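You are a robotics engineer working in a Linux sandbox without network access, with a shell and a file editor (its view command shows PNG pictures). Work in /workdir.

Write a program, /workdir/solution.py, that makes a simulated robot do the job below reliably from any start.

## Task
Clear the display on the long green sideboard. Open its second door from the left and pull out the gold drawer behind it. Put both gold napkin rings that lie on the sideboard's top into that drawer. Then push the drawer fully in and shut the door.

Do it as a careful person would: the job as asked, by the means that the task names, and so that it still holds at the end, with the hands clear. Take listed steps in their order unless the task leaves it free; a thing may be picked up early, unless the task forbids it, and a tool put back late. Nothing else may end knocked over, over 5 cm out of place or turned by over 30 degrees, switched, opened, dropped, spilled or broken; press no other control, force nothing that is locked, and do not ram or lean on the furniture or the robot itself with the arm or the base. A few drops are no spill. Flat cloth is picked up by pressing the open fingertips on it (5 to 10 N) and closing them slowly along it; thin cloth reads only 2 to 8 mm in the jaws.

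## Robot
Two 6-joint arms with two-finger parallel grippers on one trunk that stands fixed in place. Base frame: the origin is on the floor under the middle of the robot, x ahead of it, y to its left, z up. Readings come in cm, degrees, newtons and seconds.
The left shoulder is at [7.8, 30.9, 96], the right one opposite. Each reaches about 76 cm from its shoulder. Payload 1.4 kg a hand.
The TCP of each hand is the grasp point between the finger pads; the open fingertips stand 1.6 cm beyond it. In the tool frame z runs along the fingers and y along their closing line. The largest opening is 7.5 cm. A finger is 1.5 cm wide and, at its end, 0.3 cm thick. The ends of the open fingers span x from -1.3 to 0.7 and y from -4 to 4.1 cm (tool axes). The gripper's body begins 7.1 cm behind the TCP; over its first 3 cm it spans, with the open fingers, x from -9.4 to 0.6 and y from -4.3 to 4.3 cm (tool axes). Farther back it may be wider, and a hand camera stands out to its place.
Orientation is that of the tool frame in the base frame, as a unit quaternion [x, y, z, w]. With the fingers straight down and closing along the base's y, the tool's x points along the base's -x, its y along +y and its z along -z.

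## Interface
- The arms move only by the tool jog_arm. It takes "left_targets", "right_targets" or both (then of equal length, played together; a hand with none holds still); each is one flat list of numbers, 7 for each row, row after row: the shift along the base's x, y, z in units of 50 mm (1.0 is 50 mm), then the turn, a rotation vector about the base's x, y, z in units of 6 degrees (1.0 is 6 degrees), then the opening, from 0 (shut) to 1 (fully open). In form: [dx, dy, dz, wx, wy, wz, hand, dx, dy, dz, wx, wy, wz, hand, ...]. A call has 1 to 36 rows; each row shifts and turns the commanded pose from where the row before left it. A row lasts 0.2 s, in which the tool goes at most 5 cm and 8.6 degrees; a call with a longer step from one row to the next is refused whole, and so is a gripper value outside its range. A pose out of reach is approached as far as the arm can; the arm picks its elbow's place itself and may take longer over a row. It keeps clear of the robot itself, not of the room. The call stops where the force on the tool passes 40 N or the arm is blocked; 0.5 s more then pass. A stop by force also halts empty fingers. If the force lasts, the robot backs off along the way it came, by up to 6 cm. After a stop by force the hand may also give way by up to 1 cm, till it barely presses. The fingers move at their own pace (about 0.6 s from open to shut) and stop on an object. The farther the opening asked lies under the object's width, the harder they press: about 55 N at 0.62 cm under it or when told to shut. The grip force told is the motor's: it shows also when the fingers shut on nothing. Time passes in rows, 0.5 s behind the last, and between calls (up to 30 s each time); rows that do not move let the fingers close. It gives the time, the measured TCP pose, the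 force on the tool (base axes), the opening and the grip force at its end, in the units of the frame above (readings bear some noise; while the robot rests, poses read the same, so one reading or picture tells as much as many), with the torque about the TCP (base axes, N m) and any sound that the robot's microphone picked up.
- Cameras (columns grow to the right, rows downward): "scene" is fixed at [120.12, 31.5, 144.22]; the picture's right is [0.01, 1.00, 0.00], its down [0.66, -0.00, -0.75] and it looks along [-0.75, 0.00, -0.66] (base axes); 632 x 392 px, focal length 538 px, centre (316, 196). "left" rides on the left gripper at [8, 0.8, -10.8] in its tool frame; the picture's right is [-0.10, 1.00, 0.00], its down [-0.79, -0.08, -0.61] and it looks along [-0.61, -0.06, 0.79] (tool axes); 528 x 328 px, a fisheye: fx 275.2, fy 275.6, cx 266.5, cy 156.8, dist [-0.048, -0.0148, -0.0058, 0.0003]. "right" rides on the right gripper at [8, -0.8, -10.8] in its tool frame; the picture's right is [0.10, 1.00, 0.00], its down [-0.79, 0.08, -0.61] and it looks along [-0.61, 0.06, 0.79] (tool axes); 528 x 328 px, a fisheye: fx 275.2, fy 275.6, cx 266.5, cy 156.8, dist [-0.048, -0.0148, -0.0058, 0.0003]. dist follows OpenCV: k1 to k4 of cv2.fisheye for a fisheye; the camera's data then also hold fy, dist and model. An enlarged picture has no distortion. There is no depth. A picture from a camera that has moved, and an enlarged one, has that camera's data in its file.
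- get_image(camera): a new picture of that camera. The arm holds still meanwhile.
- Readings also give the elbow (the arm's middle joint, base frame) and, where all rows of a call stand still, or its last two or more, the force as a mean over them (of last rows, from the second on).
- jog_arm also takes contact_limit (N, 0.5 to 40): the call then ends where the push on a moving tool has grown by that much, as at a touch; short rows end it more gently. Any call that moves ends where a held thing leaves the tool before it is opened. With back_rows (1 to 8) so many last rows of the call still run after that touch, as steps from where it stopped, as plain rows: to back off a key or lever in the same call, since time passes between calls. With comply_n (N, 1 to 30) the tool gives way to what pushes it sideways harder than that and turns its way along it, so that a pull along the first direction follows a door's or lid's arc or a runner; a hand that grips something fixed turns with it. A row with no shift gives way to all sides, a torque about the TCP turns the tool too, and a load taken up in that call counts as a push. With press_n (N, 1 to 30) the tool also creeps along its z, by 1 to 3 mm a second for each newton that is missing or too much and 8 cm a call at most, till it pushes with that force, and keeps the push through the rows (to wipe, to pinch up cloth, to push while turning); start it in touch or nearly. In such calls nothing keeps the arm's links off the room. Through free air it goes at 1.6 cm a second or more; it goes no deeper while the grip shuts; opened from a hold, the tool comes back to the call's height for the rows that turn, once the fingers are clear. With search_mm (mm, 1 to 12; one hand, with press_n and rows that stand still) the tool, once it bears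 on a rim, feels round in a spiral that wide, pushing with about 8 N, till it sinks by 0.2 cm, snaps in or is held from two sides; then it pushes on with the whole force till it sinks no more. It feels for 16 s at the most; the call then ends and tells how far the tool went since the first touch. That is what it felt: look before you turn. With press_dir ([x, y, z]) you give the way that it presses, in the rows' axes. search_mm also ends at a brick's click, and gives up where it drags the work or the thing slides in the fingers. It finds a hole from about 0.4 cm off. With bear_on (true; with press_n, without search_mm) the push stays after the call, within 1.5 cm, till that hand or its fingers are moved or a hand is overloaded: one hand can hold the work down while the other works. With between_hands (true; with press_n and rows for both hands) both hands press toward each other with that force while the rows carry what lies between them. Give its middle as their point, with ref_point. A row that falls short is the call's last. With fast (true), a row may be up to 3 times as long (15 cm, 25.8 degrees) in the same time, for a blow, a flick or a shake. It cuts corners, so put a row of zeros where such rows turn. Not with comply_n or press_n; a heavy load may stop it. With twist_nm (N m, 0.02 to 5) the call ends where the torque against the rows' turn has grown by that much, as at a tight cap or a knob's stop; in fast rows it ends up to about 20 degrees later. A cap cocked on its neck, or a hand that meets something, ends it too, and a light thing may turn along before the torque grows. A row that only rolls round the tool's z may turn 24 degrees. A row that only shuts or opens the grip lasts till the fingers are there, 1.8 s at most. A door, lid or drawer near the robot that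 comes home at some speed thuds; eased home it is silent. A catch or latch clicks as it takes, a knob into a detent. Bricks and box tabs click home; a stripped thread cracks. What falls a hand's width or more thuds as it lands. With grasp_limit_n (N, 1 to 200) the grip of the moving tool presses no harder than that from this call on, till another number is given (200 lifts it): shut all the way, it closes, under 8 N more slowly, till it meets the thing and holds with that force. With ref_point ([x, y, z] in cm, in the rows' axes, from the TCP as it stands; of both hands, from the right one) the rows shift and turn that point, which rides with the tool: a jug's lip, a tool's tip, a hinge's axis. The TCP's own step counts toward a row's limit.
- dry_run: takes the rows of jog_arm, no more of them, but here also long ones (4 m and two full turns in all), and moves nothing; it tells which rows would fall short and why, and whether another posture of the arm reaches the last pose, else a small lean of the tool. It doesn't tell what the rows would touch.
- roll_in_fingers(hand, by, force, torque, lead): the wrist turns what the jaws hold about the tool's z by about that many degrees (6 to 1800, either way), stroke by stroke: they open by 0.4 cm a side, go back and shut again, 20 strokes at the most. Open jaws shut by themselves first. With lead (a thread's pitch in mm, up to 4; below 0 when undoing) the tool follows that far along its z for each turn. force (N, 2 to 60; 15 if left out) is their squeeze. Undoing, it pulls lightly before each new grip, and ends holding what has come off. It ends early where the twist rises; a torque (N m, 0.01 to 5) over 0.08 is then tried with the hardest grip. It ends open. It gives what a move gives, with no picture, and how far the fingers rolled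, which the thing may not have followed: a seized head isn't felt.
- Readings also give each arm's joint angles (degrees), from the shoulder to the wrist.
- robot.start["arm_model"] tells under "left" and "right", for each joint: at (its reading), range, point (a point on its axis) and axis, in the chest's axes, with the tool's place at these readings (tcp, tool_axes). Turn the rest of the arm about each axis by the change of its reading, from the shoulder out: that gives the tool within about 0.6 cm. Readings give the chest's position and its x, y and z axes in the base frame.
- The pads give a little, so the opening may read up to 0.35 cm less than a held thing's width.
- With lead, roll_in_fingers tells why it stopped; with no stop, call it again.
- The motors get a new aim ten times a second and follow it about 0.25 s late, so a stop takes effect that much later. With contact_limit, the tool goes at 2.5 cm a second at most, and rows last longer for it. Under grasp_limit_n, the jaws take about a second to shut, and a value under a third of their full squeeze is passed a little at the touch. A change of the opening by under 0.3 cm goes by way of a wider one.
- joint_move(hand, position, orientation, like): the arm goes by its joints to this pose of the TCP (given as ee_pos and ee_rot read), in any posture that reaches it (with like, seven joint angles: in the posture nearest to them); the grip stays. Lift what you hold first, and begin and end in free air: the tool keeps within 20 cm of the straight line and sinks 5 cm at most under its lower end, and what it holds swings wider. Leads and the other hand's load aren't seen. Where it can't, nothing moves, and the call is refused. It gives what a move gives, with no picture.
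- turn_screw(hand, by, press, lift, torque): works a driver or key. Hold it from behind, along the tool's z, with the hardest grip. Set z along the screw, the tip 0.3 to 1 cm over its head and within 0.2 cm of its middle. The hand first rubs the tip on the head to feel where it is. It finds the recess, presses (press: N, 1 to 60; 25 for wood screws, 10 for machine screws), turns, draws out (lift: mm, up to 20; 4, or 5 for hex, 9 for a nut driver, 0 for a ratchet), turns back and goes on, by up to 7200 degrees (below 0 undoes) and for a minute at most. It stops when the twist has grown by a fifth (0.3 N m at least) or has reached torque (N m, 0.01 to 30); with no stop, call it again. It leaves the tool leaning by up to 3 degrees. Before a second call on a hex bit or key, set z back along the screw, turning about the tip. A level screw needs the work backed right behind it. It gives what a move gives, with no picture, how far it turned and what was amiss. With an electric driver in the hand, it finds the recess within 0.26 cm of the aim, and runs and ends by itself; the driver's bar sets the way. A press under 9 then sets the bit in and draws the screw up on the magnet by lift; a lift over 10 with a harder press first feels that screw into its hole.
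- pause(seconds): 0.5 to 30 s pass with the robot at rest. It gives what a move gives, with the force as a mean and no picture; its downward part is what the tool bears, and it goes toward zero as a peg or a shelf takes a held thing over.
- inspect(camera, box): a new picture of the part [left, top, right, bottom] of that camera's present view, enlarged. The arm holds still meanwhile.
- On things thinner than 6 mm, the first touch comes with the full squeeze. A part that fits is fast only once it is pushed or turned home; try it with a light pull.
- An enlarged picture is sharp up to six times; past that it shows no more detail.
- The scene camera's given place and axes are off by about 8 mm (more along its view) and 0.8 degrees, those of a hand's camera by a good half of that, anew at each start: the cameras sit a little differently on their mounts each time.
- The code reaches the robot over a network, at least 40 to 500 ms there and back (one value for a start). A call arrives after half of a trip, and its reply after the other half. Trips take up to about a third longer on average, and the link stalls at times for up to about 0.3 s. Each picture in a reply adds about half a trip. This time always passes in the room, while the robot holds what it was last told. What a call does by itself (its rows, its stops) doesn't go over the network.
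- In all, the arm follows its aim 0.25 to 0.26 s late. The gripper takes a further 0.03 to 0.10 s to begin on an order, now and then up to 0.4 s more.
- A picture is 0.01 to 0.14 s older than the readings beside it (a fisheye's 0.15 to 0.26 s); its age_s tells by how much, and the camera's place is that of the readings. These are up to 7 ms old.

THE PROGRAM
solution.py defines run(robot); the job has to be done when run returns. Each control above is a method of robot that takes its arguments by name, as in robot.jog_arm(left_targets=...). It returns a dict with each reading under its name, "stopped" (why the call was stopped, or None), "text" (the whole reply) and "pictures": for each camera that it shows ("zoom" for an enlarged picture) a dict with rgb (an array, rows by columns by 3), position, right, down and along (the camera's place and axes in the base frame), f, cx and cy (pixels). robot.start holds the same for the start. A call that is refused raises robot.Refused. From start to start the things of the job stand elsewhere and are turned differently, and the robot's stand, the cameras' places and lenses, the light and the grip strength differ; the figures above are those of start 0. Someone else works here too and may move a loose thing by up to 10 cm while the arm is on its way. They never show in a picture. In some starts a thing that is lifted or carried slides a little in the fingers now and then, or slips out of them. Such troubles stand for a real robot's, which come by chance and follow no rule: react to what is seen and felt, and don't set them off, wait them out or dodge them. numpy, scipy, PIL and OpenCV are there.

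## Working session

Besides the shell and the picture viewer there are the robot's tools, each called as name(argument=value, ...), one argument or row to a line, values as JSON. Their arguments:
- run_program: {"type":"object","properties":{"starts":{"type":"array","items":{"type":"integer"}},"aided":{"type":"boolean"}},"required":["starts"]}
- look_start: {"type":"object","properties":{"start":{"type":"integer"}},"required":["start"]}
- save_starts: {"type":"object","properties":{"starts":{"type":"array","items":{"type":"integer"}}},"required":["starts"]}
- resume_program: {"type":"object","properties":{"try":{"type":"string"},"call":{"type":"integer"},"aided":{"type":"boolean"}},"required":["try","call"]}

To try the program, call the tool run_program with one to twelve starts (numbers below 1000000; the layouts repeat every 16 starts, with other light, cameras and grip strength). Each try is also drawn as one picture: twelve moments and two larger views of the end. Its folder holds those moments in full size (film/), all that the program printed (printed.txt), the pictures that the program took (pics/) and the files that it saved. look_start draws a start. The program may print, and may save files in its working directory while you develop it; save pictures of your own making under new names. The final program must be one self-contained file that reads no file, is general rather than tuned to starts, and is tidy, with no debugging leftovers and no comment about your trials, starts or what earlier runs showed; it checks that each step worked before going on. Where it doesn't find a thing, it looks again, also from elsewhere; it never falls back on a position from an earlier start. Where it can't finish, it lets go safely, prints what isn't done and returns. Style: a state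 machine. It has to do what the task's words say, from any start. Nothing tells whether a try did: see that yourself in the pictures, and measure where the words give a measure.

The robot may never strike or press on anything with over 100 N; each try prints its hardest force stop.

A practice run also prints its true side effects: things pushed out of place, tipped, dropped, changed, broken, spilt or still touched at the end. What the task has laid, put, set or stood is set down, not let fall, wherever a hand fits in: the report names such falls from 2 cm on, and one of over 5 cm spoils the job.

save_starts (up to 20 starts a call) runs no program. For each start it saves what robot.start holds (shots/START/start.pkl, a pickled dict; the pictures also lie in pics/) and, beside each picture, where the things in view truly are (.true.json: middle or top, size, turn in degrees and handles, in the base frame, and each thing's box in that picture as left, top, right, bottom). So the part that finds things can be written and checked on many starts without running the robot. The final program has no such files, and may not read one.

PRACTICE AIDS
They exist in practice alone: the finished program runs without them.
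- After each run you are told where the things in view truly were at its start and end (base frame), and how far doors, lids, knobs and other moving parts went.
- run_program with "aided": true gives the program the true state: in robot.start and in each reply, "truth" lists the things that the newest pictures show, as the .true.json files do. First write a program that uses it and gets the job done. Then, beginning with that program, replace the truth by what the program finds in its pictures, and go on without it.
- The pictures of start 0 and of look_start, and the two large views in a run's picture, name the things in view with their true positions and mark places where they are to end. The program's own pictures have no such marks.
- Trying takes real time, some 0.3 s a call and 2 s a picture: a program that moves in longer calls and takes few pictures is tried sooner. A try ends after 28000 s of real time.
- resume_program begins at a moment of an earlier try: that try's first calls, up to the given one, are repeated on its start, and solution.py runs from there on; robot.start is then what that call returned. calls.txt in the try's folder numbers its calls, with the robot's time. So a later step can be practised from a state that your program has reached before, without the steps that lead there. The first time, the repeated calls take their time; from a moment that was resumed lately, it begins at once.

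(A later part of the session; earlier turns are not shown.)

```bash
cd /workdir && cat src/a_head.py && cat src/c_eyes.py
```

```text
"""Put the two napkin rings into the drawer behind the sideboard's second door, and shut both.

Lengths are in cm and angles in degrees. The sideboard's frame (u, n, z) has its origin on the
floor under the second door's pull, u along the front toward that door's hinge and n into the
sideboard. The frame, the door's angle, the knob and the loose things are found in pictures.
Given here are the build of the robot and of the sideboard, and the zones on its top that are
kept clear for the lamp, the vase and the bowl.
"""
from collections import Counter, namedtuple
from contextlib import contextmanager, suppress

import cv2
import numpy as np
from scipy import ndimage
from scipy.spatial.transform import Rotation

UP = np.array([0.0, 0.0, 1.0])

# The sideboard, in its own frame.
TOP_Z, TOP_EDGE_N = 76.0, 3.1
DOOR_TOP_Z, DOOR_FRONT_N, DOOR_BACK_N, DOOR_END_U = 73.9, 1.25, 3.05, -3.55
HINGE = np.array([46.8, 2.0, 0.0])
PULL, PULL_WIDTH, PULL_SPACING = np.array([0.0, 1.3, 74.0]), 3.5, 7.6
KNOB, KNOB_RADIUS = np.array([20.65, 5.1, 66.8]), 0.9
DRAWER_U, DRAWER_FRONT_N, DRAWER_FLOOR_Z, DRAWER_RIM_Z = (-1.9, 43.3), 6.55, 64.0, 70.1
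RING_RADIUS, RING_HEIGHT, RING_COUNT = 2.2, 2.5, 2

# The arms. Joints: heading, shoulder, elbow (0 is straight), wrist pitch, wrist bend, roll.
SHOULDER_Z, SHOULDER_OUT, UPPER_ARM, FOREARM, WRIST_LINK = 96.0, 2.0, 26.4, 25.23, 7.39
ELBOW_OFFSET = 13.77
WRIST_TO_TCP = np.array([4.4, 0.0, 16.64])
JOINT_LOW = np.array([-148.0, -88.0, 0.0, -88.0, -88.0, -118.0])
JOINT_HIGH = np.array([148.0, 116.0, 161.0, 88.0, 88.0, 118.0])
FULL_OPENING, RING_OPENING = 7.5, 6.8

# In the tool frame: the hand's camera, a line of sight past the fingers, and a finger's outline as
# that camera sees it (y from the pad outward).
CAMERA, CLEAR_SIGHT = np.array([8.0, 0.0, -10.8]), np.array([-0.31, 0.0, 0.95])
FINGER_OUTLINE = np.array([(-3.13, 0.0, -2.03), (-0.94, 0.0, 1.16), (0.43, 0.0, 1.66),
                           (0.85, 0.13, 1.22), (0.85, 0.7, -1.66), (0.85, 2.13, -5.03)])

Ring = namedtuple("Ring", "centre axis")
Grasp = namedtuple("Grasp", "cost ring arm axes sight short")


class Trouble(Exception):
    """A step did not work out; the state machine decides whether to try it again."""


# ---------------------------------------------------------------- geometry

def unit(v):
    return v / np.linalg.norm(v, axis=-1, keepdims=True)


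def dot(a, b):
    return (a * b).sum(-1)


def vectors(*parts):
    return np.stack(np.broadcast_arrays(*parts), -1).astype(float)


def heading(yaw):
    return vectors(np.cos(np.radians(yaw)), np.sin(np.radians(yaw)), 0.0)


def turned(v, yaw):
    """The vector v turned about the vertical."""
    v = np.asarray(v, float)
    return v[..., :1] * heading(yaw) + v[..., 1:2] * heading(np.add(yaw, 90.0)) + v[..., 2:] * UP


def aim(yaw, tilt):
    """Tool axes with level jaws and the fingers leaning from straight down toward yaw."""
    tilt = np.radians(tilt)
    x = turned(vectors(-np.cos(tilt), 0.0, -np.sin(tilt)), yaw)
    z = turned(vectors(np.sin(tilt), 0.0, -np.cos(tilt)), yaw)
    return np.stack([x, np.cross(z, x), z], -1)


def grid(*axes):
    """Every combination of the given values, as one flat array for each axis."""
    return [a.ravel().astype(float) for a in np.meshgrid(*axes, indexing="ij")]


@contextmanager
def supposing(thing, **values):
    """Give some attributes other values while a move is planned."""
    before = {name: getattr(thing, name) for name in values}
    vars(thing).update(values)
    try:
        yield
    finally:
        vars(thing).update(before)


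def half_height(axis):
    """How far a ring with this axis reaches below its centre."""
    rise = np.minimum(np.abs(axis[..., 2]), 1.0)
    return RING_HEIGHT / 2 * rise + RING_RADIUS * np.sqrt(1 - rise ** 2)


def gap_between(a, b):
    return np.linalg.norm((a - b)[..., :2], axis=-1)


def apart(rings, others):
    """Those of the rings that are none of the others."""
    return [ring for ring in rings if all(gap_between(ring.centre, other.centre) > 4.0 for other in others)]


class Room:
    """What is known of the furniture and the things on it."""

    def __init__(self):
        self.origin, self.yaw = None, 0.0
        self.door, self.drawer = 0.0, 0.0
        self.knob = KNOB.copy()
        self.rings, self.stowed = [], []             # still to be picked up; set down in the drawer
        self.ornaments, self.coasters = [], []       # all of them in the base frame

    def point(self, local):
        return self.origin + turned(local, self.yaw)

    def local(self, point):
        return turned(point - self.origin, -self.yaw)

    def shift(self, by):
        """Put right a first estimate of the origin, and of what was seen along with it."""
        self.origin = self.origin + by
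        self.rings = [Ring(centre + by, axis) for centre, axis in self.rings]
        self.ornaments = [centre + by for centre in self.ornaments]

    def on_door(self, local, angle):
        """Where a point of the shut door goes when the door stands at this angle."""
        return self.point(HINGE + turned(np.asarray(local, float) - HINGE, angle))

    def knob_at(self, drawn):
        return self.point(self.knob - vectors(0.0, drawn, 0.0))

    def drawer_middle(self):
        return self.point([np.mean(DRAWER_U), (DRAWER_FRONT_N - self.drawer + TOP_EDGE_N) / 2, DRAWER_FLOOR_Z + 1])

    def floor_under(self, point):
        return TOP_Z if point[2] > DRAWER_RIM_Z + 2 and self.local(point)[1] > TOP_EDGE_N - 1 else DRAWER_FLOOR_Z

    def lies_on(self, floor, ring):
        return self.floor_under(ring.centre) == floor and abs(ring.centre[2] - half_height(ring.axis) - floor) < 3.5

    def on_floor(self, ring):
        """The ring at the height at which it must truly lie."""
        return Ring(np.r_[ring.centre[:2], self.floor_under(ring.centre) + half_height(ring.axis)], ring.axis)

    def in_sight(self, eye, point):
        """Whether nothing but loose things stands between the eye and the point."""
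        far = np.linalg.norm(eye - point, axis=-1, keepdims=True)
        steps = np.minimum(np.r_[np.arange(1.5, 22.0, 0.7), np.arange(22.0, 80.0, 3.0)], far)
        line = point[..., None, :] + steps[..., None] * unit(eye - point)[..., None, :]
        fixed = [s for s in self.solids() if s[0] not in ("ring", "coaster", "ornament", "knob", "pull")]
        return distances(line, fixed).min((-1, -2)) > 0

    def solids(self):
        """Upright rounded boxes: (name, x, y, yaw, half sizes in x and y, rounding, bottom, top)."""
        found = [("robot", 6, 0, 0, 12, 42, 0, 78, 86), ("robot", -1, 0, 0, 0, 0, 3.5, 86, 200),
                 ("robot", 6, 0, 0, 0, 0, 8, 0, 78)]
        if self.origin is None:
            return found

        def box(name, u, n, z, rounding=0.0, angle=0.0):
            x, y, _ = self.on_door([np.mean(u), np.mean(n), 0.0], angle)
            found.append((name, x, y, self.yaw + angle, np.ptp(u) / 2, np.ptp(n) / 2, rounding, *z))

        front, face = (DOOR_FRONT_N, DOOR_BACK_N), DRAWER_FRONT_N - self.drawer
        walls = (DRAWER_FLOOR_Z - 0.6, DRAWER_RIM_Z)
        box("top", (-56, 152), (TOP_EDGE_N, 50), (72, TOP_Z))
        box("carcass", (-56, 152), (DRAWER_FRONT_N + 1, 50), (0, 72))
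        box("other doors", (-56, DOOR_END_U), front, (22, DOOR_TOP_Z))
        box("other doors", (48, 152), front, (22, DOOR_TOP_Z))
        box("other pull", -PULL_SPACING + np.array([-0.5, 0.5]) * PULL_WIDTH, (-0.5, 2), (73.3, 74.1))
        box("door", (DOOR_END_U, 47.8), front, (22, DOOR_TOP_Z), angle=self.door)
        box("pull", np.array([-0.5, 0.5]) * PULL_WIDTH, (-0.5, 2), (73.3, 74.1), angle=self.door)
        box("drawer", DRAWER_U, (face, face + 1), walls)
        box("drawer", (DRAWER_U[0], DRAWER_U[0] + 1), (face, 9), walls)
        box("drawer", (DRAWER_U[1] - 1, DRAWER_U[1]), (face, 9), walls)
        box("drawer floor", DRAWER_U, (face, 9), (walls[0], DRAWER_FLOOR_Z))
        box("knob", [self.knob[0]], (face - 1, face), self.knob[2] + np.array([-1, 1]), KNOB_RADIUS)
        box("lamp", (-32, -19), (20.5, 33), (TOP_Z, 160))
        box("lamp", [-25.5], [27], (121, 160), 21)
        box("vase", [25], [30], (TOP_Z, 120), 12.5)
        box("bowl", (50, 85), [27], (TOP_Z + 6, 90), 17)
        box("bowl", (54, 81), [27], (TOP_Z, 90), 14)
        for (x, y, z), axis in self.rings + self.stowed:
            found.append(("ring", x, y, 0, 0, 0, RING_RADIUS, z - half_height(axis), z + half_height(axis)))
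        for x, y, _ in self.coasters:
            found.append(("coaster", x, y, 0, 0, 0, 4.8, DRAWER_FLOOR_Z, DRAWER_FLOOR_Z + 0.8))
        for x, y, _ in self.ornaments:
            found.append(("ornament", x, y, self.yaw, 2.3, 2.3, 0.3, TOP_Z, TOP_Z + 2.5))
            found.append(("ornament", x, y, 0, 0, 0, 2.3, TOP_Z, TOP_Z + 9))
        return found


def distances(points, solids):
    """The signed distance from each point to each solid."""
    x, y, yaw, half_x, half_y, rounding, bottom, top = np.array([s[1:] for s in solids], np.float32).T
    points = points.astype(np.float32)
    dx, dy, z = points[..., :1] - x, points[..., 1:2] - y, points[..., 2:]
    cos, sin = np.cos(np.radians(yaw)), np.sin(np.radians(yaw))

    def combine(a, b):
        outside = np.sqrt(np.maximum(a, 0) ** 2 + np.maximum(b, 0) ** 2)
        return outside + np.minimum(np.maximum(a, b), 0)

    level = combine(np.abs(dx * cos + dy * sin) - half_x, np.abs(dy * cos - dx * sin) - half_y)
    return combine(level - rounding, np.maximum(bottom - z, z - top))


def finger_spheres(opening, spacing=1.18):
    """Spheres (x, y, z, radius) in the tool frame that fill both fingers."""
    z = np.arange(1.3, -7.0, -spacing)
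    radius = np.interp(z, [-7.0, 1.3], [1.4, 0.3])
    back = np.interp(z, [-7.0, -5.6, -4.2, 1.3], [-9.4, -7.6, -5.6, -1.3])
    return np.concatenate([vectors(x, side * (opening / 2 + radius), z, radius)
                           for side in (-1, 1) for x in (0.7 - radius, back + radius)])


def hand_spheres(opening, side):
    body = [(x, y, -8.8, 2.0) for x in (-1.4, -7.4) for y in (-2.6, 2.6)]
    motors = [(-4.4, 0.0, -12.0, 3.2), (-4.4, 0.0, -16.6, 3.5)]
    camera = [(8.8, 0.8 * side, -11.8, 1.8), (5.6, 0.8 * side, -12.0, 0.9), (2.4, 0.8 * side, -12.0, 0.9)]
    return np.concatenate([finger_spheres(opening), body, motors, camera])


class Eyes:
    """Takes pictures and finds the things of the job in them."""

    def __init__(self, robot, room, arms):
        self.robot, self.room, self.arms = robot, room, arms
        self.scene_origin = None
        self.mounts = {arm.name: (0.0, np.zeros(3)) for arm in arms}    # how sure; the camera's offset

    # taking pictures

    def view(self, camera):
        """A new picture, with its camera put right: a hand's by the fingers, the scene's by the sideboard."""
        reply = self.robot.pause(seconds=0.5)
        view = View(self.robot.get_image(camera=camera)["pictures"][camera])
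        if camera == "scene" and self.scene_origin is not None:
            view.position += self.room.origin - self.scene_origin
        for arm in self.arms:
            arm.read(reply)
            if arm.name == camera:
                if self.mounts[camera][0] < 0.85 and arm.width > 4:
                    self.mounts[camera] = max(self.mounts[camera], view.fit_fingers(arm), key=lambda fit: fit[0])
                view.position += arm.axes @ self.mounts[camera][1]
        return view

    def look_at(self, point, facing=None):
        """Bring a hand's camera over the point, if it can be done looking the way that facing gives."""
        swing, tilt, distance = grid(np.arange(-75, 76, 15), np.arange(0, 51, 10), [24, 29, 35])
        plans = []
        for arm in self.arms:
            yaw = arm.bearing(point) + swing
            axes = aim(yaw, tilt)
            eye = point - distance[:, None] * (axes @ CLEAR_SIGHT)
            position = eye - axes @ CAMERA
            cost = np.where(self.room.in_sight(eye, point), arm.strain(position, axes, FULL_OPENING), np.inf)
            cost += (tilt / 15) ** 2 + ((distance - 29) / 6) ** 2 + 6 * arm.parked
            cost += np.linalg.norm(arm.solve(position, axes) - arm.joints, axis=1) / 40
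            if facing is not None:
                cost += 5 * (1 - np.cos(np.radians(yaw - facing)))
            plans.append((cost.min(), arm, position[cost.argmin()], axes[cost.argmin()]))
        cost, arm, position, axes = min(plans, key=lambda plan: plan[0])
        if not np.isfinite(cost):
            raise Trouble("no camera can be brought to look there")
        arm.travel(position, axes, FULL_OPENING)
        return self.view(arm.name)

    def looks_at(self, points, facing=None):
        for point in points:
            try:
                yield self.look_at(point, facing)
            except Trouble:
                continue

    def viewpoints(self):
        """Pictures of the top and the drawer from ever more places, the handiest first."""
        room = self.room
        for arm in self.arms:
            if not arm.parked:
                yield self.view(arm.name)
        yield self.view("scene")
        for arm in self.arms:
            arm.park()
        yield self.view("scene")
        middle, along = room.drawer_middle(), heading(room.yaw)
        yield from self.looks_at([middle, *room.point([(u, 13.0, TOP_Z + 1) for u in (12, -10, 32)]),
                                  middle - 15 * along, middle + 15 * along,
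                                  *room.point([(u, 26.0, TOP_Z + 1) for u in (0, -15)])], room.yaw + 90)

    # the furniture

    def fit_pull(self, view, origin, yaw, u=0.0):
        """Where the origin would have to be for a pull to lie as it is seen, and how well it shows."""
        shift, score = view.fit(view.light, [origin + turned(pull_shape(u), yaw)], 1.2, 0.5, 0.0)
        middle = turned(PULL + [u, 0, 0], yaw)
        return view.at_height(origin + middle + shift, PULL[2]) - middle, score

    def find_front(self, camera):
        """Find the sideboard by the edge of its top and its leftmost pair of pulls."""
        view, fronts = self.view(camera), []
        for origin, yaw in pull_pairs(view):
            yaw, edge = fit_edge(view, origin, yaw, 12.0)
            (origin, second), (again, first) = (self.fit_pull(view, origin, yaw, u) for u in (0.0, -PULL_SPACING))
            near = min(gap_between(arm.foot, origin) for arm in self.arms) < 85
            if near and edge > 0.35 and min(first, second) > 0.65 and gap_between(origin, again) < 1.5:
                fronts.append((dot(origin, heading(yaw)), (origin + again) / 2, yaw))
        if fronts:
            _, self.room.origin, self.room.yaw = min(fronts, key=lambda front: front[0])
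            self.scene_origin = self.room.origin if camera == "scene" else None
        return bool(fronts)

    def measure_pulls(self, arm):
        """How far the door's pull lies, to this hand, from where it was thought to be.

        Its range is told by how far from the first door's pull it shows.
        """
        room, view = self.room, self.view(arm.name)
        pulls = np.array([room.on_door(PULL, room.door), room.point(PULL - [PULL_SPACING, 0, 0])])
        shapes = room.on_door(pull_shape(0.0), room.door), room.point(pull_shape(-PULL_SPACING))
        fits = []
        for seed in view.blobs(view.light, pulls[0] + patch(7.0, 0.4) @ view.frame(pulls[0]), 1.6, 0.2, most=4):
            shifts, scores = zip(*(view.fit(view.light, [shape + seed - pulls[0]], 1.4, 0.8, 0.2) for shape in shapes))
            fits.append((min(scores), pulls + seed - pulls[0] + shifts))
        score, seen = max(fits, key=lambda fit: fit[0], default=(0.0, None))
        if score < 0.55:
            raise Trouble("the door's pull is not seen")
        scale = view.angle_between(*(pulls - pulls[0] + seen[0])) / view.angle_between(*seen)
        return view.position + scale * (seen[0] - view.position) - pulls[0]

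    def front_in(self, view):
        """The sideboard's origin and heading as this view shows them by the first door's pull, or None."""
        room, offset = self.room, PULL - [PULL_SPACING, 0, 0]
        for seed in view.blobs(view.light, room.point(offset + patch(5.0, 0.4) * [0.7, 1, 1]), 1.7, 0.3, most=2):
            yaw = room.yaw
            for sweep in (12.0, 3.0):
                origin, score = self.fit_pull(view, seed - turned(offset, yaw), yaw, -PULL_SPACING)
                seed = origin + turned(offset, yaw)
                yaw, edge = fit_edge(view, origin, yaw, sweep)
            if score > 0.55 and edge > 0.2:
                return seed - turned(offset, yaw), yaw
        return None

    def door_angle(self, view):
        """The door's angle by its pull; None if that is not seen.

        A small angle can only be told against the first door's pull in the same picture, and both shine alike.
        """
        room = self.room
        front = self.front_in(view)
        origin, yaw = front or (room.origin, room.yaw)
        with supposing(room, origin=origin, yaw=yaw):
            def angle_of(point):
                u, n, _ = room.local(point) - HINGE
                return np.degrees(np.arctan2(-n, -u) - np.arctan2(HINGE[1] - PULL[1], HINGE[0]))

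            def shine(point):
                return view.sample(view.light, point + circle(0.6, 8)).mean()

            dull = shine(room.point(PULL - [PULL_SPACING, 0, 0])) - 0.5 if front else -np.inf
            angles, outward = grid(np.arange(-2.0, 103.0, 0.5), np.arange(-3.0, 3.1, 0.5))
            fits = []
            for seed in view.blobs(view.light, room.on_door(PULL + vectors(outward, 0, 0), angles), 1.7, 0.08):
                facing = yaw + angle_of(seed)
                seen, score = self.fit_pull(view, seed - turned(PULL, facing), facing)
                pull = seen + turned(PULL, facing)
                if score > 0.5 and (angle_of(pull) > 8 or shine(pull) > dull):
                    fits.append((score, angle_of(pull)))
        return max(fits)[1] if fits and (front or max(fits)[1] > 8) else None

    def measure_door(self):
        """The door's angle, looked for first where the door is thought to be."""
        room = self.room
        guesses = [room.door] + sorted([5.0, 25.0, 45.0, 65.0, 85.0], key=lambda angle: abs(angle - room.door))
        for guess in guesses:
            shut = guess < 10       # then both pulls and the top's edge have to be in the picture
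            point = room.on_door(PULL - [shut * PULL_SPACING / 2, 0, 0], guess)
            for view in self.looks_at([point], room.yaw + 90 if shut else None):
                angle = self.door_angle(view)
                if angle is not None:
                    return angle
        raise Trouble("the door is not seen")

    def measure_knob(self, view, drawn):
        """Where the view shows the knob, in the sideboard's frame, if the drawer is about so far out."""
        knob = self.room.knob_at(drawn)
        shine, fits = view.gold + 0.5 * view.light, []
        for seed in view.blobs(shine, knob + patch(4.0, 0.25) @ view.frame(knob), KNOB_RADIUS, 0.02, most=4):
            seed = seed + view.fit(shine, [seed + ball_shape(KNOB_RADIUS - 0.01)], 0.5, 0.5)[0]
            score = view.fit(view.gold, [seed + ball_shape(KNOB_RADIUS)], 0.1, 0.2, 0.03)[1]
            fits.append((score - 0.04 * np.linalg.norm(seed - knob), seed))
        score, knob = max(fits, key=lambda fit: fit[0], default=(0.0, None))
        if score < 0.45:
            raise Trouble("the drawer's knob is not seen")
        return self.room.local(knob)

    def measure_drawer(self, arm):
        """How far out the drawer is: as this hand sees it from where it stands, or else from above."""
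        room = self.room
        with suppress(Trouble):
            return room.knob[1] - self.measure_knob(self.view(arm.name), room.drawer)[1]
        arm.retreat()
        for drawn in np.linspace(room.drawer, 0.0, 5):
            with suppress(Trouble):
                view = self.look_at(room.knob_at(drawn), room.yaw + 90)
                return room.knob[1] - self.measure_knob(view, drawn)[1]
        raise Trouble("the drawer's knob is not seen")

    # loose things

    def top_places(self, height):
        room = self.room
        places = room.point(vectors(*grid(np.arange(-35, 50, 0.8), np.arange(TOP_EDGE_N, 36, 0.8)), TOP_Z + height))
        return places[distances(places, [s for s in room.solids() if s[0] in ("lamp", "bowl")]).min(1) > 1]

    def drawer_places(self, height):
        u, n = grid(np.arange(*DRAWER_U, 0.8), np.arange(DRAWER_FRONT_N - self.room.drawer + 1, 14, 0.8))
        return self.room.point(vectors(u, n, DRAWER_FLOOR_Z + height))

    def fit_ring(self, view, seed, depth=0.15):
        """The ring at this place, with its score.

        A flat ring mirrors what it stands on and looks darker than that; one on its side shines.
        """
        close = view.lens is not None
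        shift, score = view.fit(view.gold, [seed + ring_shape(UP)], 1.6 if close else 1.0, 0.3, depth * close)
        best = score, Ring(seed + shift, UP)
        around = circle(RING_RADIUS, 16)[:, :2] @ view.frame(seed)[:2]
        values = np.array([view.sample(view.light, seed + shift + size * around)
                           for size in (0.3, 0.55, 0.8, 1.45, 1.8)])
        values = np.nan_to_num(values, nan=view.light.mean())
        shine = np.percentile(values[:3], 75) - np.percentile(values[3:], 85)
        if close and score > 0.35 and shine > -0.2:
            centre, yaw = view.at_height(seed + shift, seed[2] + 0.5), 90.0
            for turns in (np.arange(-90, 90, 22.5), (-8, 0, 8)):
                fits = [(*view.fit(view.gold, [centre + ring_shape(heading(yaw + turn))], 1.0, 0.3), yaw + turn)
                        for turn in turns]
                shift, lying, yaw = max(fits, key=lambda fit: fit[1])
            if lying > max(score + 0.08 - 0.3 * shine, 0.63):
                best = lying, Ring(centre + shift, heading(yaw))
        return best

    def rings_among(self, view, places):
        """The rings that are seen at any of these places on a floor, as they lie to the camera."""
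        room, rings = self.room, []
        floor = room.floor_under(places[0])
        seeds = view.blobs(view.gold, places, RING_RADIUS, 0.12, most=8)
        seeds = [seed for seed in seeds if room.in_sight(view.position, seed + UP)]
        for score, ring in sorted((self.fit_ring(view, seed) for seed in seeds[:4]), key=lambda fit: -fit[0]):
            if view.lens is None:
                ring = Ring(view.at_height(ring.centre, floor + RING_HEIGHT / 2), UP)
            if score > 0.55 and room.lies_on(floor, ring) and all(
                    gap_between(ring.centre, view.at_height(other.centre, ring.centre[2])) > 3.2 for other in rings):
                rings.append(ring)
        return rings

    def measure_ring(self, arm, ring, depth):
        """The ring as it lies to this hand; its range may be off by about that share."""
        room, view, fits = self.room, self.view(arm.name), []
        self.note_ornament(view)
        places = ring.centre + patch(3.5, 0.35) @ view.frame(ring.centre)
        for seed in view.blobs(view.gold, places, RING_RADIUS, 0.1, most=2):
            score, seen = self.fit_ring(view, seed, depth)
            gap = gap_between(seen.centre, ring.centre)
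            if score > 0.38 and gap < 4.0 and room.lies_on(room.floor_under(ring.centre), seen):
                fits.append((score - 0.05 * gap, seen))
        if not fits:
            raise Trouble("the ring is not seen where it lay")
        return max(fits, key=lambda fit: fit[0])[1]

    def note_ornament(self, view):
        room, fits = self.room, []
        for seed in view.blobs(view.pale, self.top_places(2.5), 2.6, 0.02, most=5):
            shape = seed - 2.5 * UP + turned(obelisk_shape(), room.yaw)
            shift, score = view.fit(view.pale, [shape], 1.5, 0.06, 0.0)
            if score > 0.65 and room.in_sight(view.position, seed):
                fits.append((score, view.at_height(seed + shift, seed[2])))
        if fits:
            room.ornaments = [max(fits, key=lambda fit: fit[0])[1]]

    def note_coasters(self, view):
        room = self.room
        for seed in view.blobs(view.pale, self.drawer_places(0.8), 4.0, 0.03, most=3):
            shift, score = view.fit(view.light, [seed + circle(4.6)], 1.5, 0.4, 0.0)
            if score > 0.5 and room.in_sight(view.position, seed):
                seed = view.at_height(seed + shift, seed[2])
                room.coasters = [other for other in room.coasters if gap_between(other, seed) > 7] + [seed]

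    def survey(self, view):
        """The rings that the view shows on the top and in the drawer; notes the other loose things too."""
        self.note_ornament(view)
        on_top = self.rings_among(view, self.top_places(RING_HEIGHT / 2))
        if self.room.drawer < 10:
            return on_top, []
        self.note_coasters(view)
        return on_top, self.rings_among(view, self.drawer_places(RING_HEIGHT / 2))
```

```bash
cd /workdir && cat src/b_arm.py && cat dev/w_log.py dev/x_drop.py dev/chk.sh
```

```text
# ---------------------------------------------------------------- arms

class Arm:
    """One arm: its kinematics, the planning of its moves and the calls that carry them out."""

    def __init__(self, robot, room, name):
        self.robot, self.room, self.name = robot, room, name
        self.side = 1 if name == "left" else -1
        self.foot = np.array([6.0, 30.0 * self.side, SHOULDER_Z])
        self.home = np.array([10.0 if self.side > 0 else -55.0, -10.0, 102.0, 72.0, 0.0, 0.0])
        self.other, self.parked = None, False
        self.clicked = False                         # whether a catch was heard since the last travel
        self.random = np.random.default_rng(0)
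        self.read(robot.start)
        self.opening = self.width
        self.forget_command()

    # kinematics

    def solve(self, position, axes):
        """Joint angles for tool poses; the elbow's is negative where a pose is out of reach."""
        wrist = position - axes @ WRIST_TO_TCP - self.foot
        yaw = np.degrees(np.arctan2(wrist[..., 1], wrist[..., 0]))
        out, across = heading(yaw), heading(yaw + 90)
        x, z = axes[..., 0], axes[..., 2]
        bend = np.clip(dot(z, across), -0.9999, 0.9999)
        link = unit(z - bend[..., None] * across + 1e-9)
        level_x = np.cross(across, link)
        roll = np.degrees(np.arctan2(dot(x, np.cross(z, level_x)), dot(x, level_x)))
        joint = wrist - WRIST_LINK * link
        reach, rise = dot(joint, out) - SHOULDER_OUT, joint[..., 2]
        cos = (reach ** 2 + rise ** 2 - UPPER_ARM ** 2 - FOREARM ** 2) / (2 * UPPER_ARM * FOREARM)
        elbow = np.arccos(np.clip(cos, -1, 1))
        shoulder = np.degrees(np.arctan2(reach, rise) - np.arctan2(
            FOREARM * np.sin(elbow), UPPER_ARM + FOREARM * np.cos(elbow)))
        elbow = np.degrees(elbow) - 100 * np.maximum(cos - 1, 0)
        pitch = np.degrees(np.arctan2(dot(link, out), link[..., 2])) % 360
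        return vectors(yaw, shoulder, elbow, pitch - shoulder - elbow - ELBOW_OFFSET,
                       np.degrees(np.arcsin(bend)), roll)

    def place(self, joints):
        """The tool's position and axes, and spheres that fill the arm's links."""
        yaw, shoulder, elbow, pitch, bend, roll = np.moveaxis(joints, -1, 0)
        out, across = heading(yaw), heading(yaw + 90)

        def mix(a, b, angle):
            angle = np.radians(angle)[..., None]
            return a * np.cos(angle) + b * np.sin(angle)

        start = self.foot + SHOULDER_OUT * out
        middle = start + UPPER_ARM * mix(UP, out, shoulder)
        end = middle + FOREARM * mix(UP, out, shoulder + elbow)
        link = mix(UP, out, shoulder + elbow + pitch + ELBOW_OFFSET)
        wrist, level_x, z = end + WRIST_LINK * link, np.cross(across, link), mix(link, across, bend)
        x = mix(level_x, np.cross(z, level_x), roll)
        axes = np.stack([x, np.cross(z, x), z], -1)
        links = [start + (middle - start) * t for t in (0.5, 0.75, 1.0)]
        links += [middle + (end - middle) * t for t in (0.25, 0.5, 0.75, 1.0)] + [wrist - 4 * level_x]
        return wrist + axes @ WRIST_TO_TCP, axes, np.stack(links, -2)

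    def spheres(self, joints, opening):
        position, axes, links = self.place(joints)
        hand = hand_spheres(opening, self.side)
        centres = position[..., None, :] + hand[:, :3] @ np.swapaxes(axes, -1, -2)
        return np.concatenate([centres, links], -2), np.r_[hand[:, 3], np.full(links.shape[-2], 3.8)]

    @property
    def joints(self):
        return self.solve(self.position, self.axes)

    def bearing(self, point):
        offset = point - self.foot
        return np.degrees(np.arctan2(offset[..., 1], offset[..., 0]))

    def within_reach(self, positions, axes):
        """The positions, drawn toward the shoulder where they would stretch the elbow nearly straight."""
        for _ in range(40):
            stretched = self.solve(positions, axes)[:, 2:3] < 14
            if not stretched.any():
                break
            positions = positions - 0.1 * stretched * unit(positions - self.foot)
        return positions

    # planning

    def clearance(self, joints, opening, other_joints, touch=()):
        """The least gap to anything; the fingers' front half may meet what touch names."""
        centres, radii = self.spheres(joints, opening)
        others = zip(*(part[-13:] for part in self.other.spheres(other_joints, 0.0)))
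        solids = self.room.solids() + [("arm", x, y, 0, 0, 0, r + 2, z - r - 2, z + r + 2)
                                       for (x, y, z), r in others]
        gaps = distances(centres, solids) - radii[:, None].astype(np.float32)
        front = np.flatnonzero(finger_spheres(opening)[:, 2] > -3.5)
        for k, solid in enumerate(solids):
            if solid[0] in touch:
                gaps[..., front, k] = np.inf
        return gaps.min((-1, -2))

    def strain(self, position, axes, opening, touch=()):
        """A cost for each pose that grows near joint limits and obstacles; inf if it is unusable."""
        joints = self.solve(position, axes)
        margin = np.minimum(joints - JOINT_LOW, JOINT_HIGH - joints)
        usable = (margin > [3, 3, 8, 3, 8, 3]).all(-1)
        cost = np.full(usable.shape, np.inf)
        if usable.any():
            gap = self.clearance(joints[usable], opening, self.other.home, touch)
            limits = (np.maximum([15, 15, 35, 15, 30, 15] - margin[usable], 0) ** 2).sum(-1) / 150
            cost[usable] = np.where(gap > 0.2, limits + np.maximum(3.0 - gap, 0) ** 2, np.inf)
        return cost

    def route(self, goal, opening):
        """A smooth way through free air to these joint angles, as tool poses."""
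        start = self.joints
        t = (1 - np.cos(np.linspace(0, np.pi, 41))) / 2
        line = start + t[:, None] * (goal - start)
        waves = np.sin(np.pi * t[:, None] * [1, 2, 3])
        ends = self.clearance(line[[0, -1]], opening, self.other.joints)
        wanted = np.minimum(5.0, np.minimum(ends[0] + 25 * t, ends[1] + 25 * (1 - t)))

        def judge(bows):
            ways = line + waves @ bows
            gaps = self.clearance(ways, opening, self.other.joints)
            strides = np.linalg.norm(np.diff(self.place(ways)[0], axis=1), axis=-1)
            between = (gaps[:, 1:] + gaps[:, :-1] - strides) / 2       # the least that lies between two poses
            gaps[:, 1:] = np.minimum(gaps[:, 1:], between + 1.5)
            beyond = np.maximum(np.maximum(JOINT_LOW + 5 - ways, ways - JOINT_HIGH + 5), 0)
            length = np.linalg.norm(np.diff(ways, axis=1) * [1, 1, 1, 0.5, 0.5, 0.3], axis=-1).sum(1)
            lack = np.maximum(wanted - gaps, 0)
            return length + 6 * (lack ** 2).sum(1) + 3 * beyond.sum((1, 2)), lack.max(1), gaps.min(1)

        bow = np.zeros((3, 6))
        _, lack, gap = (value[0] for value in judge(bow[None]))
        for spread in np.geomspace(28, 5, 12) if lack > 0.5 else ():
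            shrink, scatter = self.random.random((2, 40, 1, 1))
            changes = self.random.normal(size=(40, 3, 6)) * spread * scatter * [[1.0], [0.5], [0.3]]
            bows = bow * (1 - 0.4 * shrink) + changes
            bows[0] = bow
            cost, lacks, gaps = judge(bows)
            bow, lack, gap = (value[cost.argmin()] for value in (bows, lacks, gaps))
        if gap < min(1.0, ends.min() - 0.5):
            raise Trouble(f"the {self.name} arm has no free way")
        return self.place(line + waves @ bow)[:2]

    # moving

    def read(self, reply):
        self.position = np.array(reply[self.name + "_ee_pos"], float)
        self.axes = Rotation.from_quat(reply[self.name + "_ee_rot"]).as_matrix()
        self.force = np.array(reply[self.name + "_contact_force"], float)
        self.width = reply[self.name + "_width"]

    def forget_command(self):
        self.command, self.command_axes = self.position.copy(), self.axes.copy()
        self.trim = np.zeros(3)

    def send(self, rows, **options):
        """Play rows of (shift, turn); gives the reason if the robot stopped them."""
        for first in range(0, len(rows), 36):
            part = rows[first:first + 36]
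            flat = [float(v) for shift, turn in part
                    for v in (*shift / 5, *turn / 6, min(self.opening / FULL_OPENING, 1.0))]
            try:
                reply = self.robot.jog_arm(**{self.name + "_targets": flat}, **options)
            except self.robot.Refused as refusal:
                raise Trouble(f"a move was refused ({refusal})")
            self.read(reply)
            self.other.read(reply)
            self.clicked |= "click" in reply["text"]
            for shift, turn in part:
                self.command = self.command + shift
                self.command_axes = Rotation.from_rotvec(np.radians(turn)).as_matrix() @ self.command_axes
            astray = np.linalg.norm(self.position - self.command) > 5
            if reply["stopped"] or astray or "now the measured" in reply["text"] or "out of reach" in reply["text"]:
                self.forget_command()
                return reply["stopped"] or "fell short"
        return None

    def follow(self, positions, axes, speed=12.0, **options):
        """Take the tool through these poses at so many cm a second."""
        positions = np.vstack([self.command, np.reshape(positions, (-1, 3)) + self.trim])
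        turns = Rotation.from_matrix(np.concatenate(
            [self.command_axes[None], np.broadcast_to(axes, (len(positions) - 1, 3, 3))]))
        swings = (turns[1:] * turns[:-1].inv()).as_rotvec()
        need = np.maximum(np.linalg.norm(np.diff(positions, axis=0), axis=1) / (0.2 * speed),
                          np.degrees(np.linalg.norm(swings, axis=1)) / min(7.0, 2.0 + 0.4 * speed))
        clock = np.r_[0.0, np.cumsum(need + 1e-6)]
        at = np.interp(np.linspace(0, clock[-1], int(np.ceil(clock[-1])) + 1), clock, np.arange(len(clock)))
        leg = np.minimum(at.astype(int), len(swings) - 1)
        share = (at - leg)[:, None]
        places = positions[leg] + share * (positions[leg + 1] - positions[leg])
        poses = Rotation.from_rotvec(share * swings[leg]) * turns[leg]
        places[1:] = self.within_reach(places, poses.as_matrix())[1:]
        self.parked = False
        return self.send(list(zip(np.diff(places, axis=0),
                                  np.degrees((poses[1:] * poses[:-1].inv()).as_rotvec()))), **options)

    def move(self, positions, axes=None, speed=12.0, **options):
        """Like follow, for a move on which nothing should be met."""
        stopped = self.follow(positions, self.command_axes if axes is None else axes, speed, **options)
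        nearly = np.linalg.norm(self.position - np.reshape(positions, (-1, 3))[-1]) < 2.5
        if stopped and not (stopped == "fell short" and nearly):
            raise Trouble(f"the {self.name} arm was stopped ({stopped})")

    def settle(self, position, within=0.3, tries=3):
        """Make up for the joints' give until the tool is read at this place."""
        for _ in range(tries):
            miss = position - self.position
            if np.linalg.norm(miss) < within:
                break
            self.trim = np.clip(self.command - position + 0.9 * miss, -2.5, 2.5)
            self.move(position, speed=6.0)

    def creep(self, position, axes):
        """Go straight to a place in short steps that each make up for the joints' give, or until a touch."""
        steps, touches = int(np.linalg.norm(position - self.position) / 0.9) + 1, 0
        for goal in [*np.linspace(self.position, position, steps + 1)[1:], position, position, position]:
            if touches == 2 or np.linalg.norm(position - self.position) < 0.35:
                break
            self.trim = np.clip(self.command - self.position, -2.5, 2.5)
            touches += bool(self.follow(goal, axes, 1.5, contact_limit=20))

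    def grip(self, opening):
        """Set the jaws and give their width. A stop halts them too, so they are then told again."""
        self.opening, still = opening, [(np.zeros(3), np.zeros(3))] * 3
        if self.send(still):
            self.send(still)
        return self.width

    def retreat(self):
        """Draw the tool out of a tight place, along the straight way that is freest."""
        if self.clearance(self.joints, self.opening, self.other.joints) > 2.5:
            return
        back, inward = -self.axes[:, 2], -heading(self.bearing(self.position))
        ways = 7.0 * unit(np.array([back, back + UP, UP, 3 * UP + inward, UP + inward, 2 * UP - inward]))
        joints = self.solve(self.position + ways[:, None] * np.array([[0.3], [0.6], [1.0]]), self.axes)
        beyond = np.maximum(np.maximum(JOINT_LOW + 3 - joints, joints - JOINT_HIGH + 3), 0).sum((1, 2))
        gaps = np.minimum(self.clearance(joints, self.opening, self.other.joints), 4.0).sum(1)
        self.trim = np.zeros(3)
        self.follow(self.position + ways[(gaps - beyond).argmax()], self.axes, 6.0)

    def travel(self, position, axes, opening):
        """Go through free air to a pose, with the other arm out of the way."""
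        self.other.park()
        self.go(self.solve(position, axes), opening)
        self.clicked = False

    def go(self, joints, opening):
        positions, axes = self.route(joints, max(opening, self.opening))
        self.opening = opening
        fading = np.linspace(1, 0, len(positions))[:, None] * (self.command - self.position)
        self.trim = np.zeros(3)
        self.move((positions + fading)[1:], axes[1:], speed=18.0)

    def park(self):
        """Fold the arm over its own side of the trunk."""
        if not self.parked:
            self.go(self.home, self.opening)
            self.parked = True


def cheapest_chain(costs, joints, stiffness):
    """One option for each step, with the least sum of costs and changes of posture.

    The chain ends early where no option of a step can be used. Gives the options and the sum.
    """
    total, links, kept = None, [], []
    for cost, posture in zip(costs, joints):
        options = np.argsort(cost)[:400]
        options = options[np.isfinite(cost[options])]
        if not len(options):
            break
        if total is None:
            total = cost[options]
        else:
            change = ((posture[options][:, None] - before[None]) ** 2).sum(-1)
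            through = total + np.where(change < 40.0 ** 2, stiffness * change, np.inf)
            if not np.isfinite(through).any():
                break
            links.append(through.argmin(1))
            total = through.min(1) + cost[options]
        kept.append(options)
        before = posture[options]
    if total is None:
        return [], np.inf
    chain = [total.argmin()]
    for link in reversed(links):
        chain.insert(0, link[chain[0]])
    return [options[k] for options, k in zip(kept, chain)], total.min()

# ======== dev wrapper: logging
import pickle as _pk, time as _tm, traceback as _tb, builtins as _bi, copy as _cp
np.set_printoptions(precision=2, suppress=True, linewidth=200)
_LOG=[]
def _log(*a):
    with open('log.txt','a') as f: f.write(' '.join(map(str,a)).replace('array','').replace('np.float64','').replace('np.float32','')+'\n')
def print(*a): _log('!!',*a); _bi.print(*a)
def _plain(room):
    d=dict(vars(room)); d['rings']=[tuple(r) for r in room.rings]; d['stowed']=[tuple(r) for r in room.stowed]; return _cp.deepcopy(d)
class _Spy:
    def __init__(s,r): s._r=r; s.start=r.start; s.Refused=getattr(r,'Refused',Exception); s.truth={}; s.last=r.start; s.n=0; s.label=''; s.take(r.start)
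    def take(s,o):
        if 'left_ee_pos' in o: s.last=o
        for n in {t['name'] for t in o.get('truth',[]) or []}: s.truth[n]=[t for t in o['truth'] if t['name']==n]
    def __getattr__(s,k):
        f=getattr(s._r,k)
        def g(**kw):
            o=f(**kw); s.n+=1; s.take(o)
            if k=='jog_arm':
                a='left' if 'left_targets' in kw else 'right'
                ex=[l for l in o['text'].split('\n') if l and not l.startswith(('left_','right_','time','chest','left joints','right joints','stops so far'))]
                s.pending=(o,a,len(kw[a+'_targets'])//7,ex)
            if k in('get_image','inspect'):
                for c,p in o['pictures'].items():
                    d={kk:v for kk,v in p.items() if kk!='rgb'}
                    _pk.dump(dict(pic=d,png=cv2.imencode('.png',p['rgb'])[1],cam=kw['camera'],label=s.label,truth=o.get('truth'),alltruth=dict(s.truth),state={kk:v for kk,v in s.last.items() if kk not in('pictures','truth','text')},
                        room=_plain(_J.room),scene_origin=_J.eyes.scene_origin),open(f'v{s.n:03d}_{s.label}.pkl','wb'))
            return o
        return g
_send=Arm.send
def _send2(s,rows,**kw):
    st=_send(s,rows,**kw); o,a,n,ex=s.robot.pending; r=s.room
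    loc=(lambda p:r.local(p)) if r.origin is not None else (lambda p:p)
    _log(f"  #{s.robot.n} {o['time']:.0f}s {a[0]} n={len(rows)}",loc(s.position).round(1),'lag',turned(s.position-s.command,-r.yaw).round(1),'F',turned(s.force,-r.yaw).round(0),'w',s.width,'t%.0f'%np.degrees(np.arccos(-s.axes[2,2])),'e%.0f'%s.joints[2],[e[:330 if ("reach" in e or "passed" in e) else 60] for e in ex] or '')
    return st
Arm.send=_send2
def _true(s):
    tr=s.robot.truth; return [tr[n][0]['now'] for n in('second sideboard door','coaster drawer') if n in tr]
def _wrap(cls,name):
    f=getattr(cls,name)
    def g(s,*a,**k):
        t=_tm.process_time()
        if cls is Job: _log('==',name,f'#{s.robot.n}'); s.robot.label=name
        out='raised'
        try: out=f(s,*a,**k); return out
        finally:
            R=s.room
            if cls is Job: _log('   end',name,f'cpu {_tm.process_time()-t:.1f}','door %.1f drawer %.1f'%(R.door,R.drawer),'true',_true(s))
            elif name=='survey' and out!='raised':
                _log(f' -- survey #{s.robot.n}',[[(R.local(r.centre).round(1),'flat' if r.axis[2]>.5 else 'SIDE %.0f'%(np.degrees(np.arctan2(r.axis[1],r.axis[0]))-R.yaw)) for r in l] for l in out],'orn',[R.local(o)[:2].round() for o in R.ornaments],'co',[R.local(o)[:2].round() for o in R.coasters],'TRUE',[R.local(np.array(t['centre'])).round(1) for t in s.robot.truth.get('napkin ring',[])])
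            elif name=='measure_ring' and isinstance(out,Ring): _log(f' -- ring #{s.robot.n}',R.local(out.centre).round(1),out.axis.round(1),'orn',[R.local(o)[:2].round() for o in R.ornaments],'TRUE',[R.local(np.array(t['centre'])).round(1) for t in s.robot.truth.get('napkin ring',[])])
            else: _log(f' -- {name} #{s.robot.n}',out,_true(s) if name=='door_angle' else (R.origin,R.yaw) if name in('find_front','measure_pulls') else '')
    setattr(cls,name,g)
for _n in Job.STATES: _wrap(Job,_n)
for _n in 'find_front measure_pulls door_angle measure_knob survey measure_ring'.split(): _wrap(Eyes,_n)
def run(robot):
    global _J
    _J=Job(_Spy(robot))
    try: _J.run()
    except Exception: print(_tb.format_exc()[-900:])

# dev: lose each ring once over the drawer
_stow=Job.stow_ring
def _drop(s):
    arm=s.busy
    if arm.position[2]<TOP_Z: return _stow(s)
    _log('== forced drop')
    rng=np.random.default_rng(int(abs(arm.position[0])*1000))
    spot,goal,goal_axes=s.plan_stow(arm); positions,axes=s.plan_carry(arm,goal,goal_axes)
    arm.trim=np.zeros(3); arm.move(positions[0],axes[0],6.0)
    k=int(rng.integers(11,15)); arm.move(positions[1:k],axes[1:k],10.0)
    arm.opening=6.0; arm.move(np.vstack([positions[k:],positions[-1]+0.7*(positions[-1]-positions[-2]),positions[-1]+1.4*(positions[-1]-positions[-2])]),axes[-1],10.0)
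    arm.grip(0.0); s.held=None
    raise Trouble('FORCED drop')
Job.stow_ring=_drop
#!/bin/bash
# anomalies, state counts and last true ring heights
for r in "$@"; do echo "#### $r  $(grep '^== ' $r/log.txt | awk '{c[$2]++} END{for(k in c) if(c[k]>(k~/ring|check_door_open/?(k=="find_rings"?3:2):1)) printf "%s:%d ",k,c[k]}') $(grep 'TRUE' $r/log.txt | tail -1 | sed -E 's/.*TRUE//; s/[()]//g; s/ +/ /g')"
grep -E "^!!|\['" $r/log.txt | grep -v "job is done" | sed -E "s/  +/ /g; s/\[ /[/g; s/ \]/]/g; s/stopped in row [0-9]+ \((left|right) hand\): //; s/the force on the tool //" | cut -c1-150; done
```

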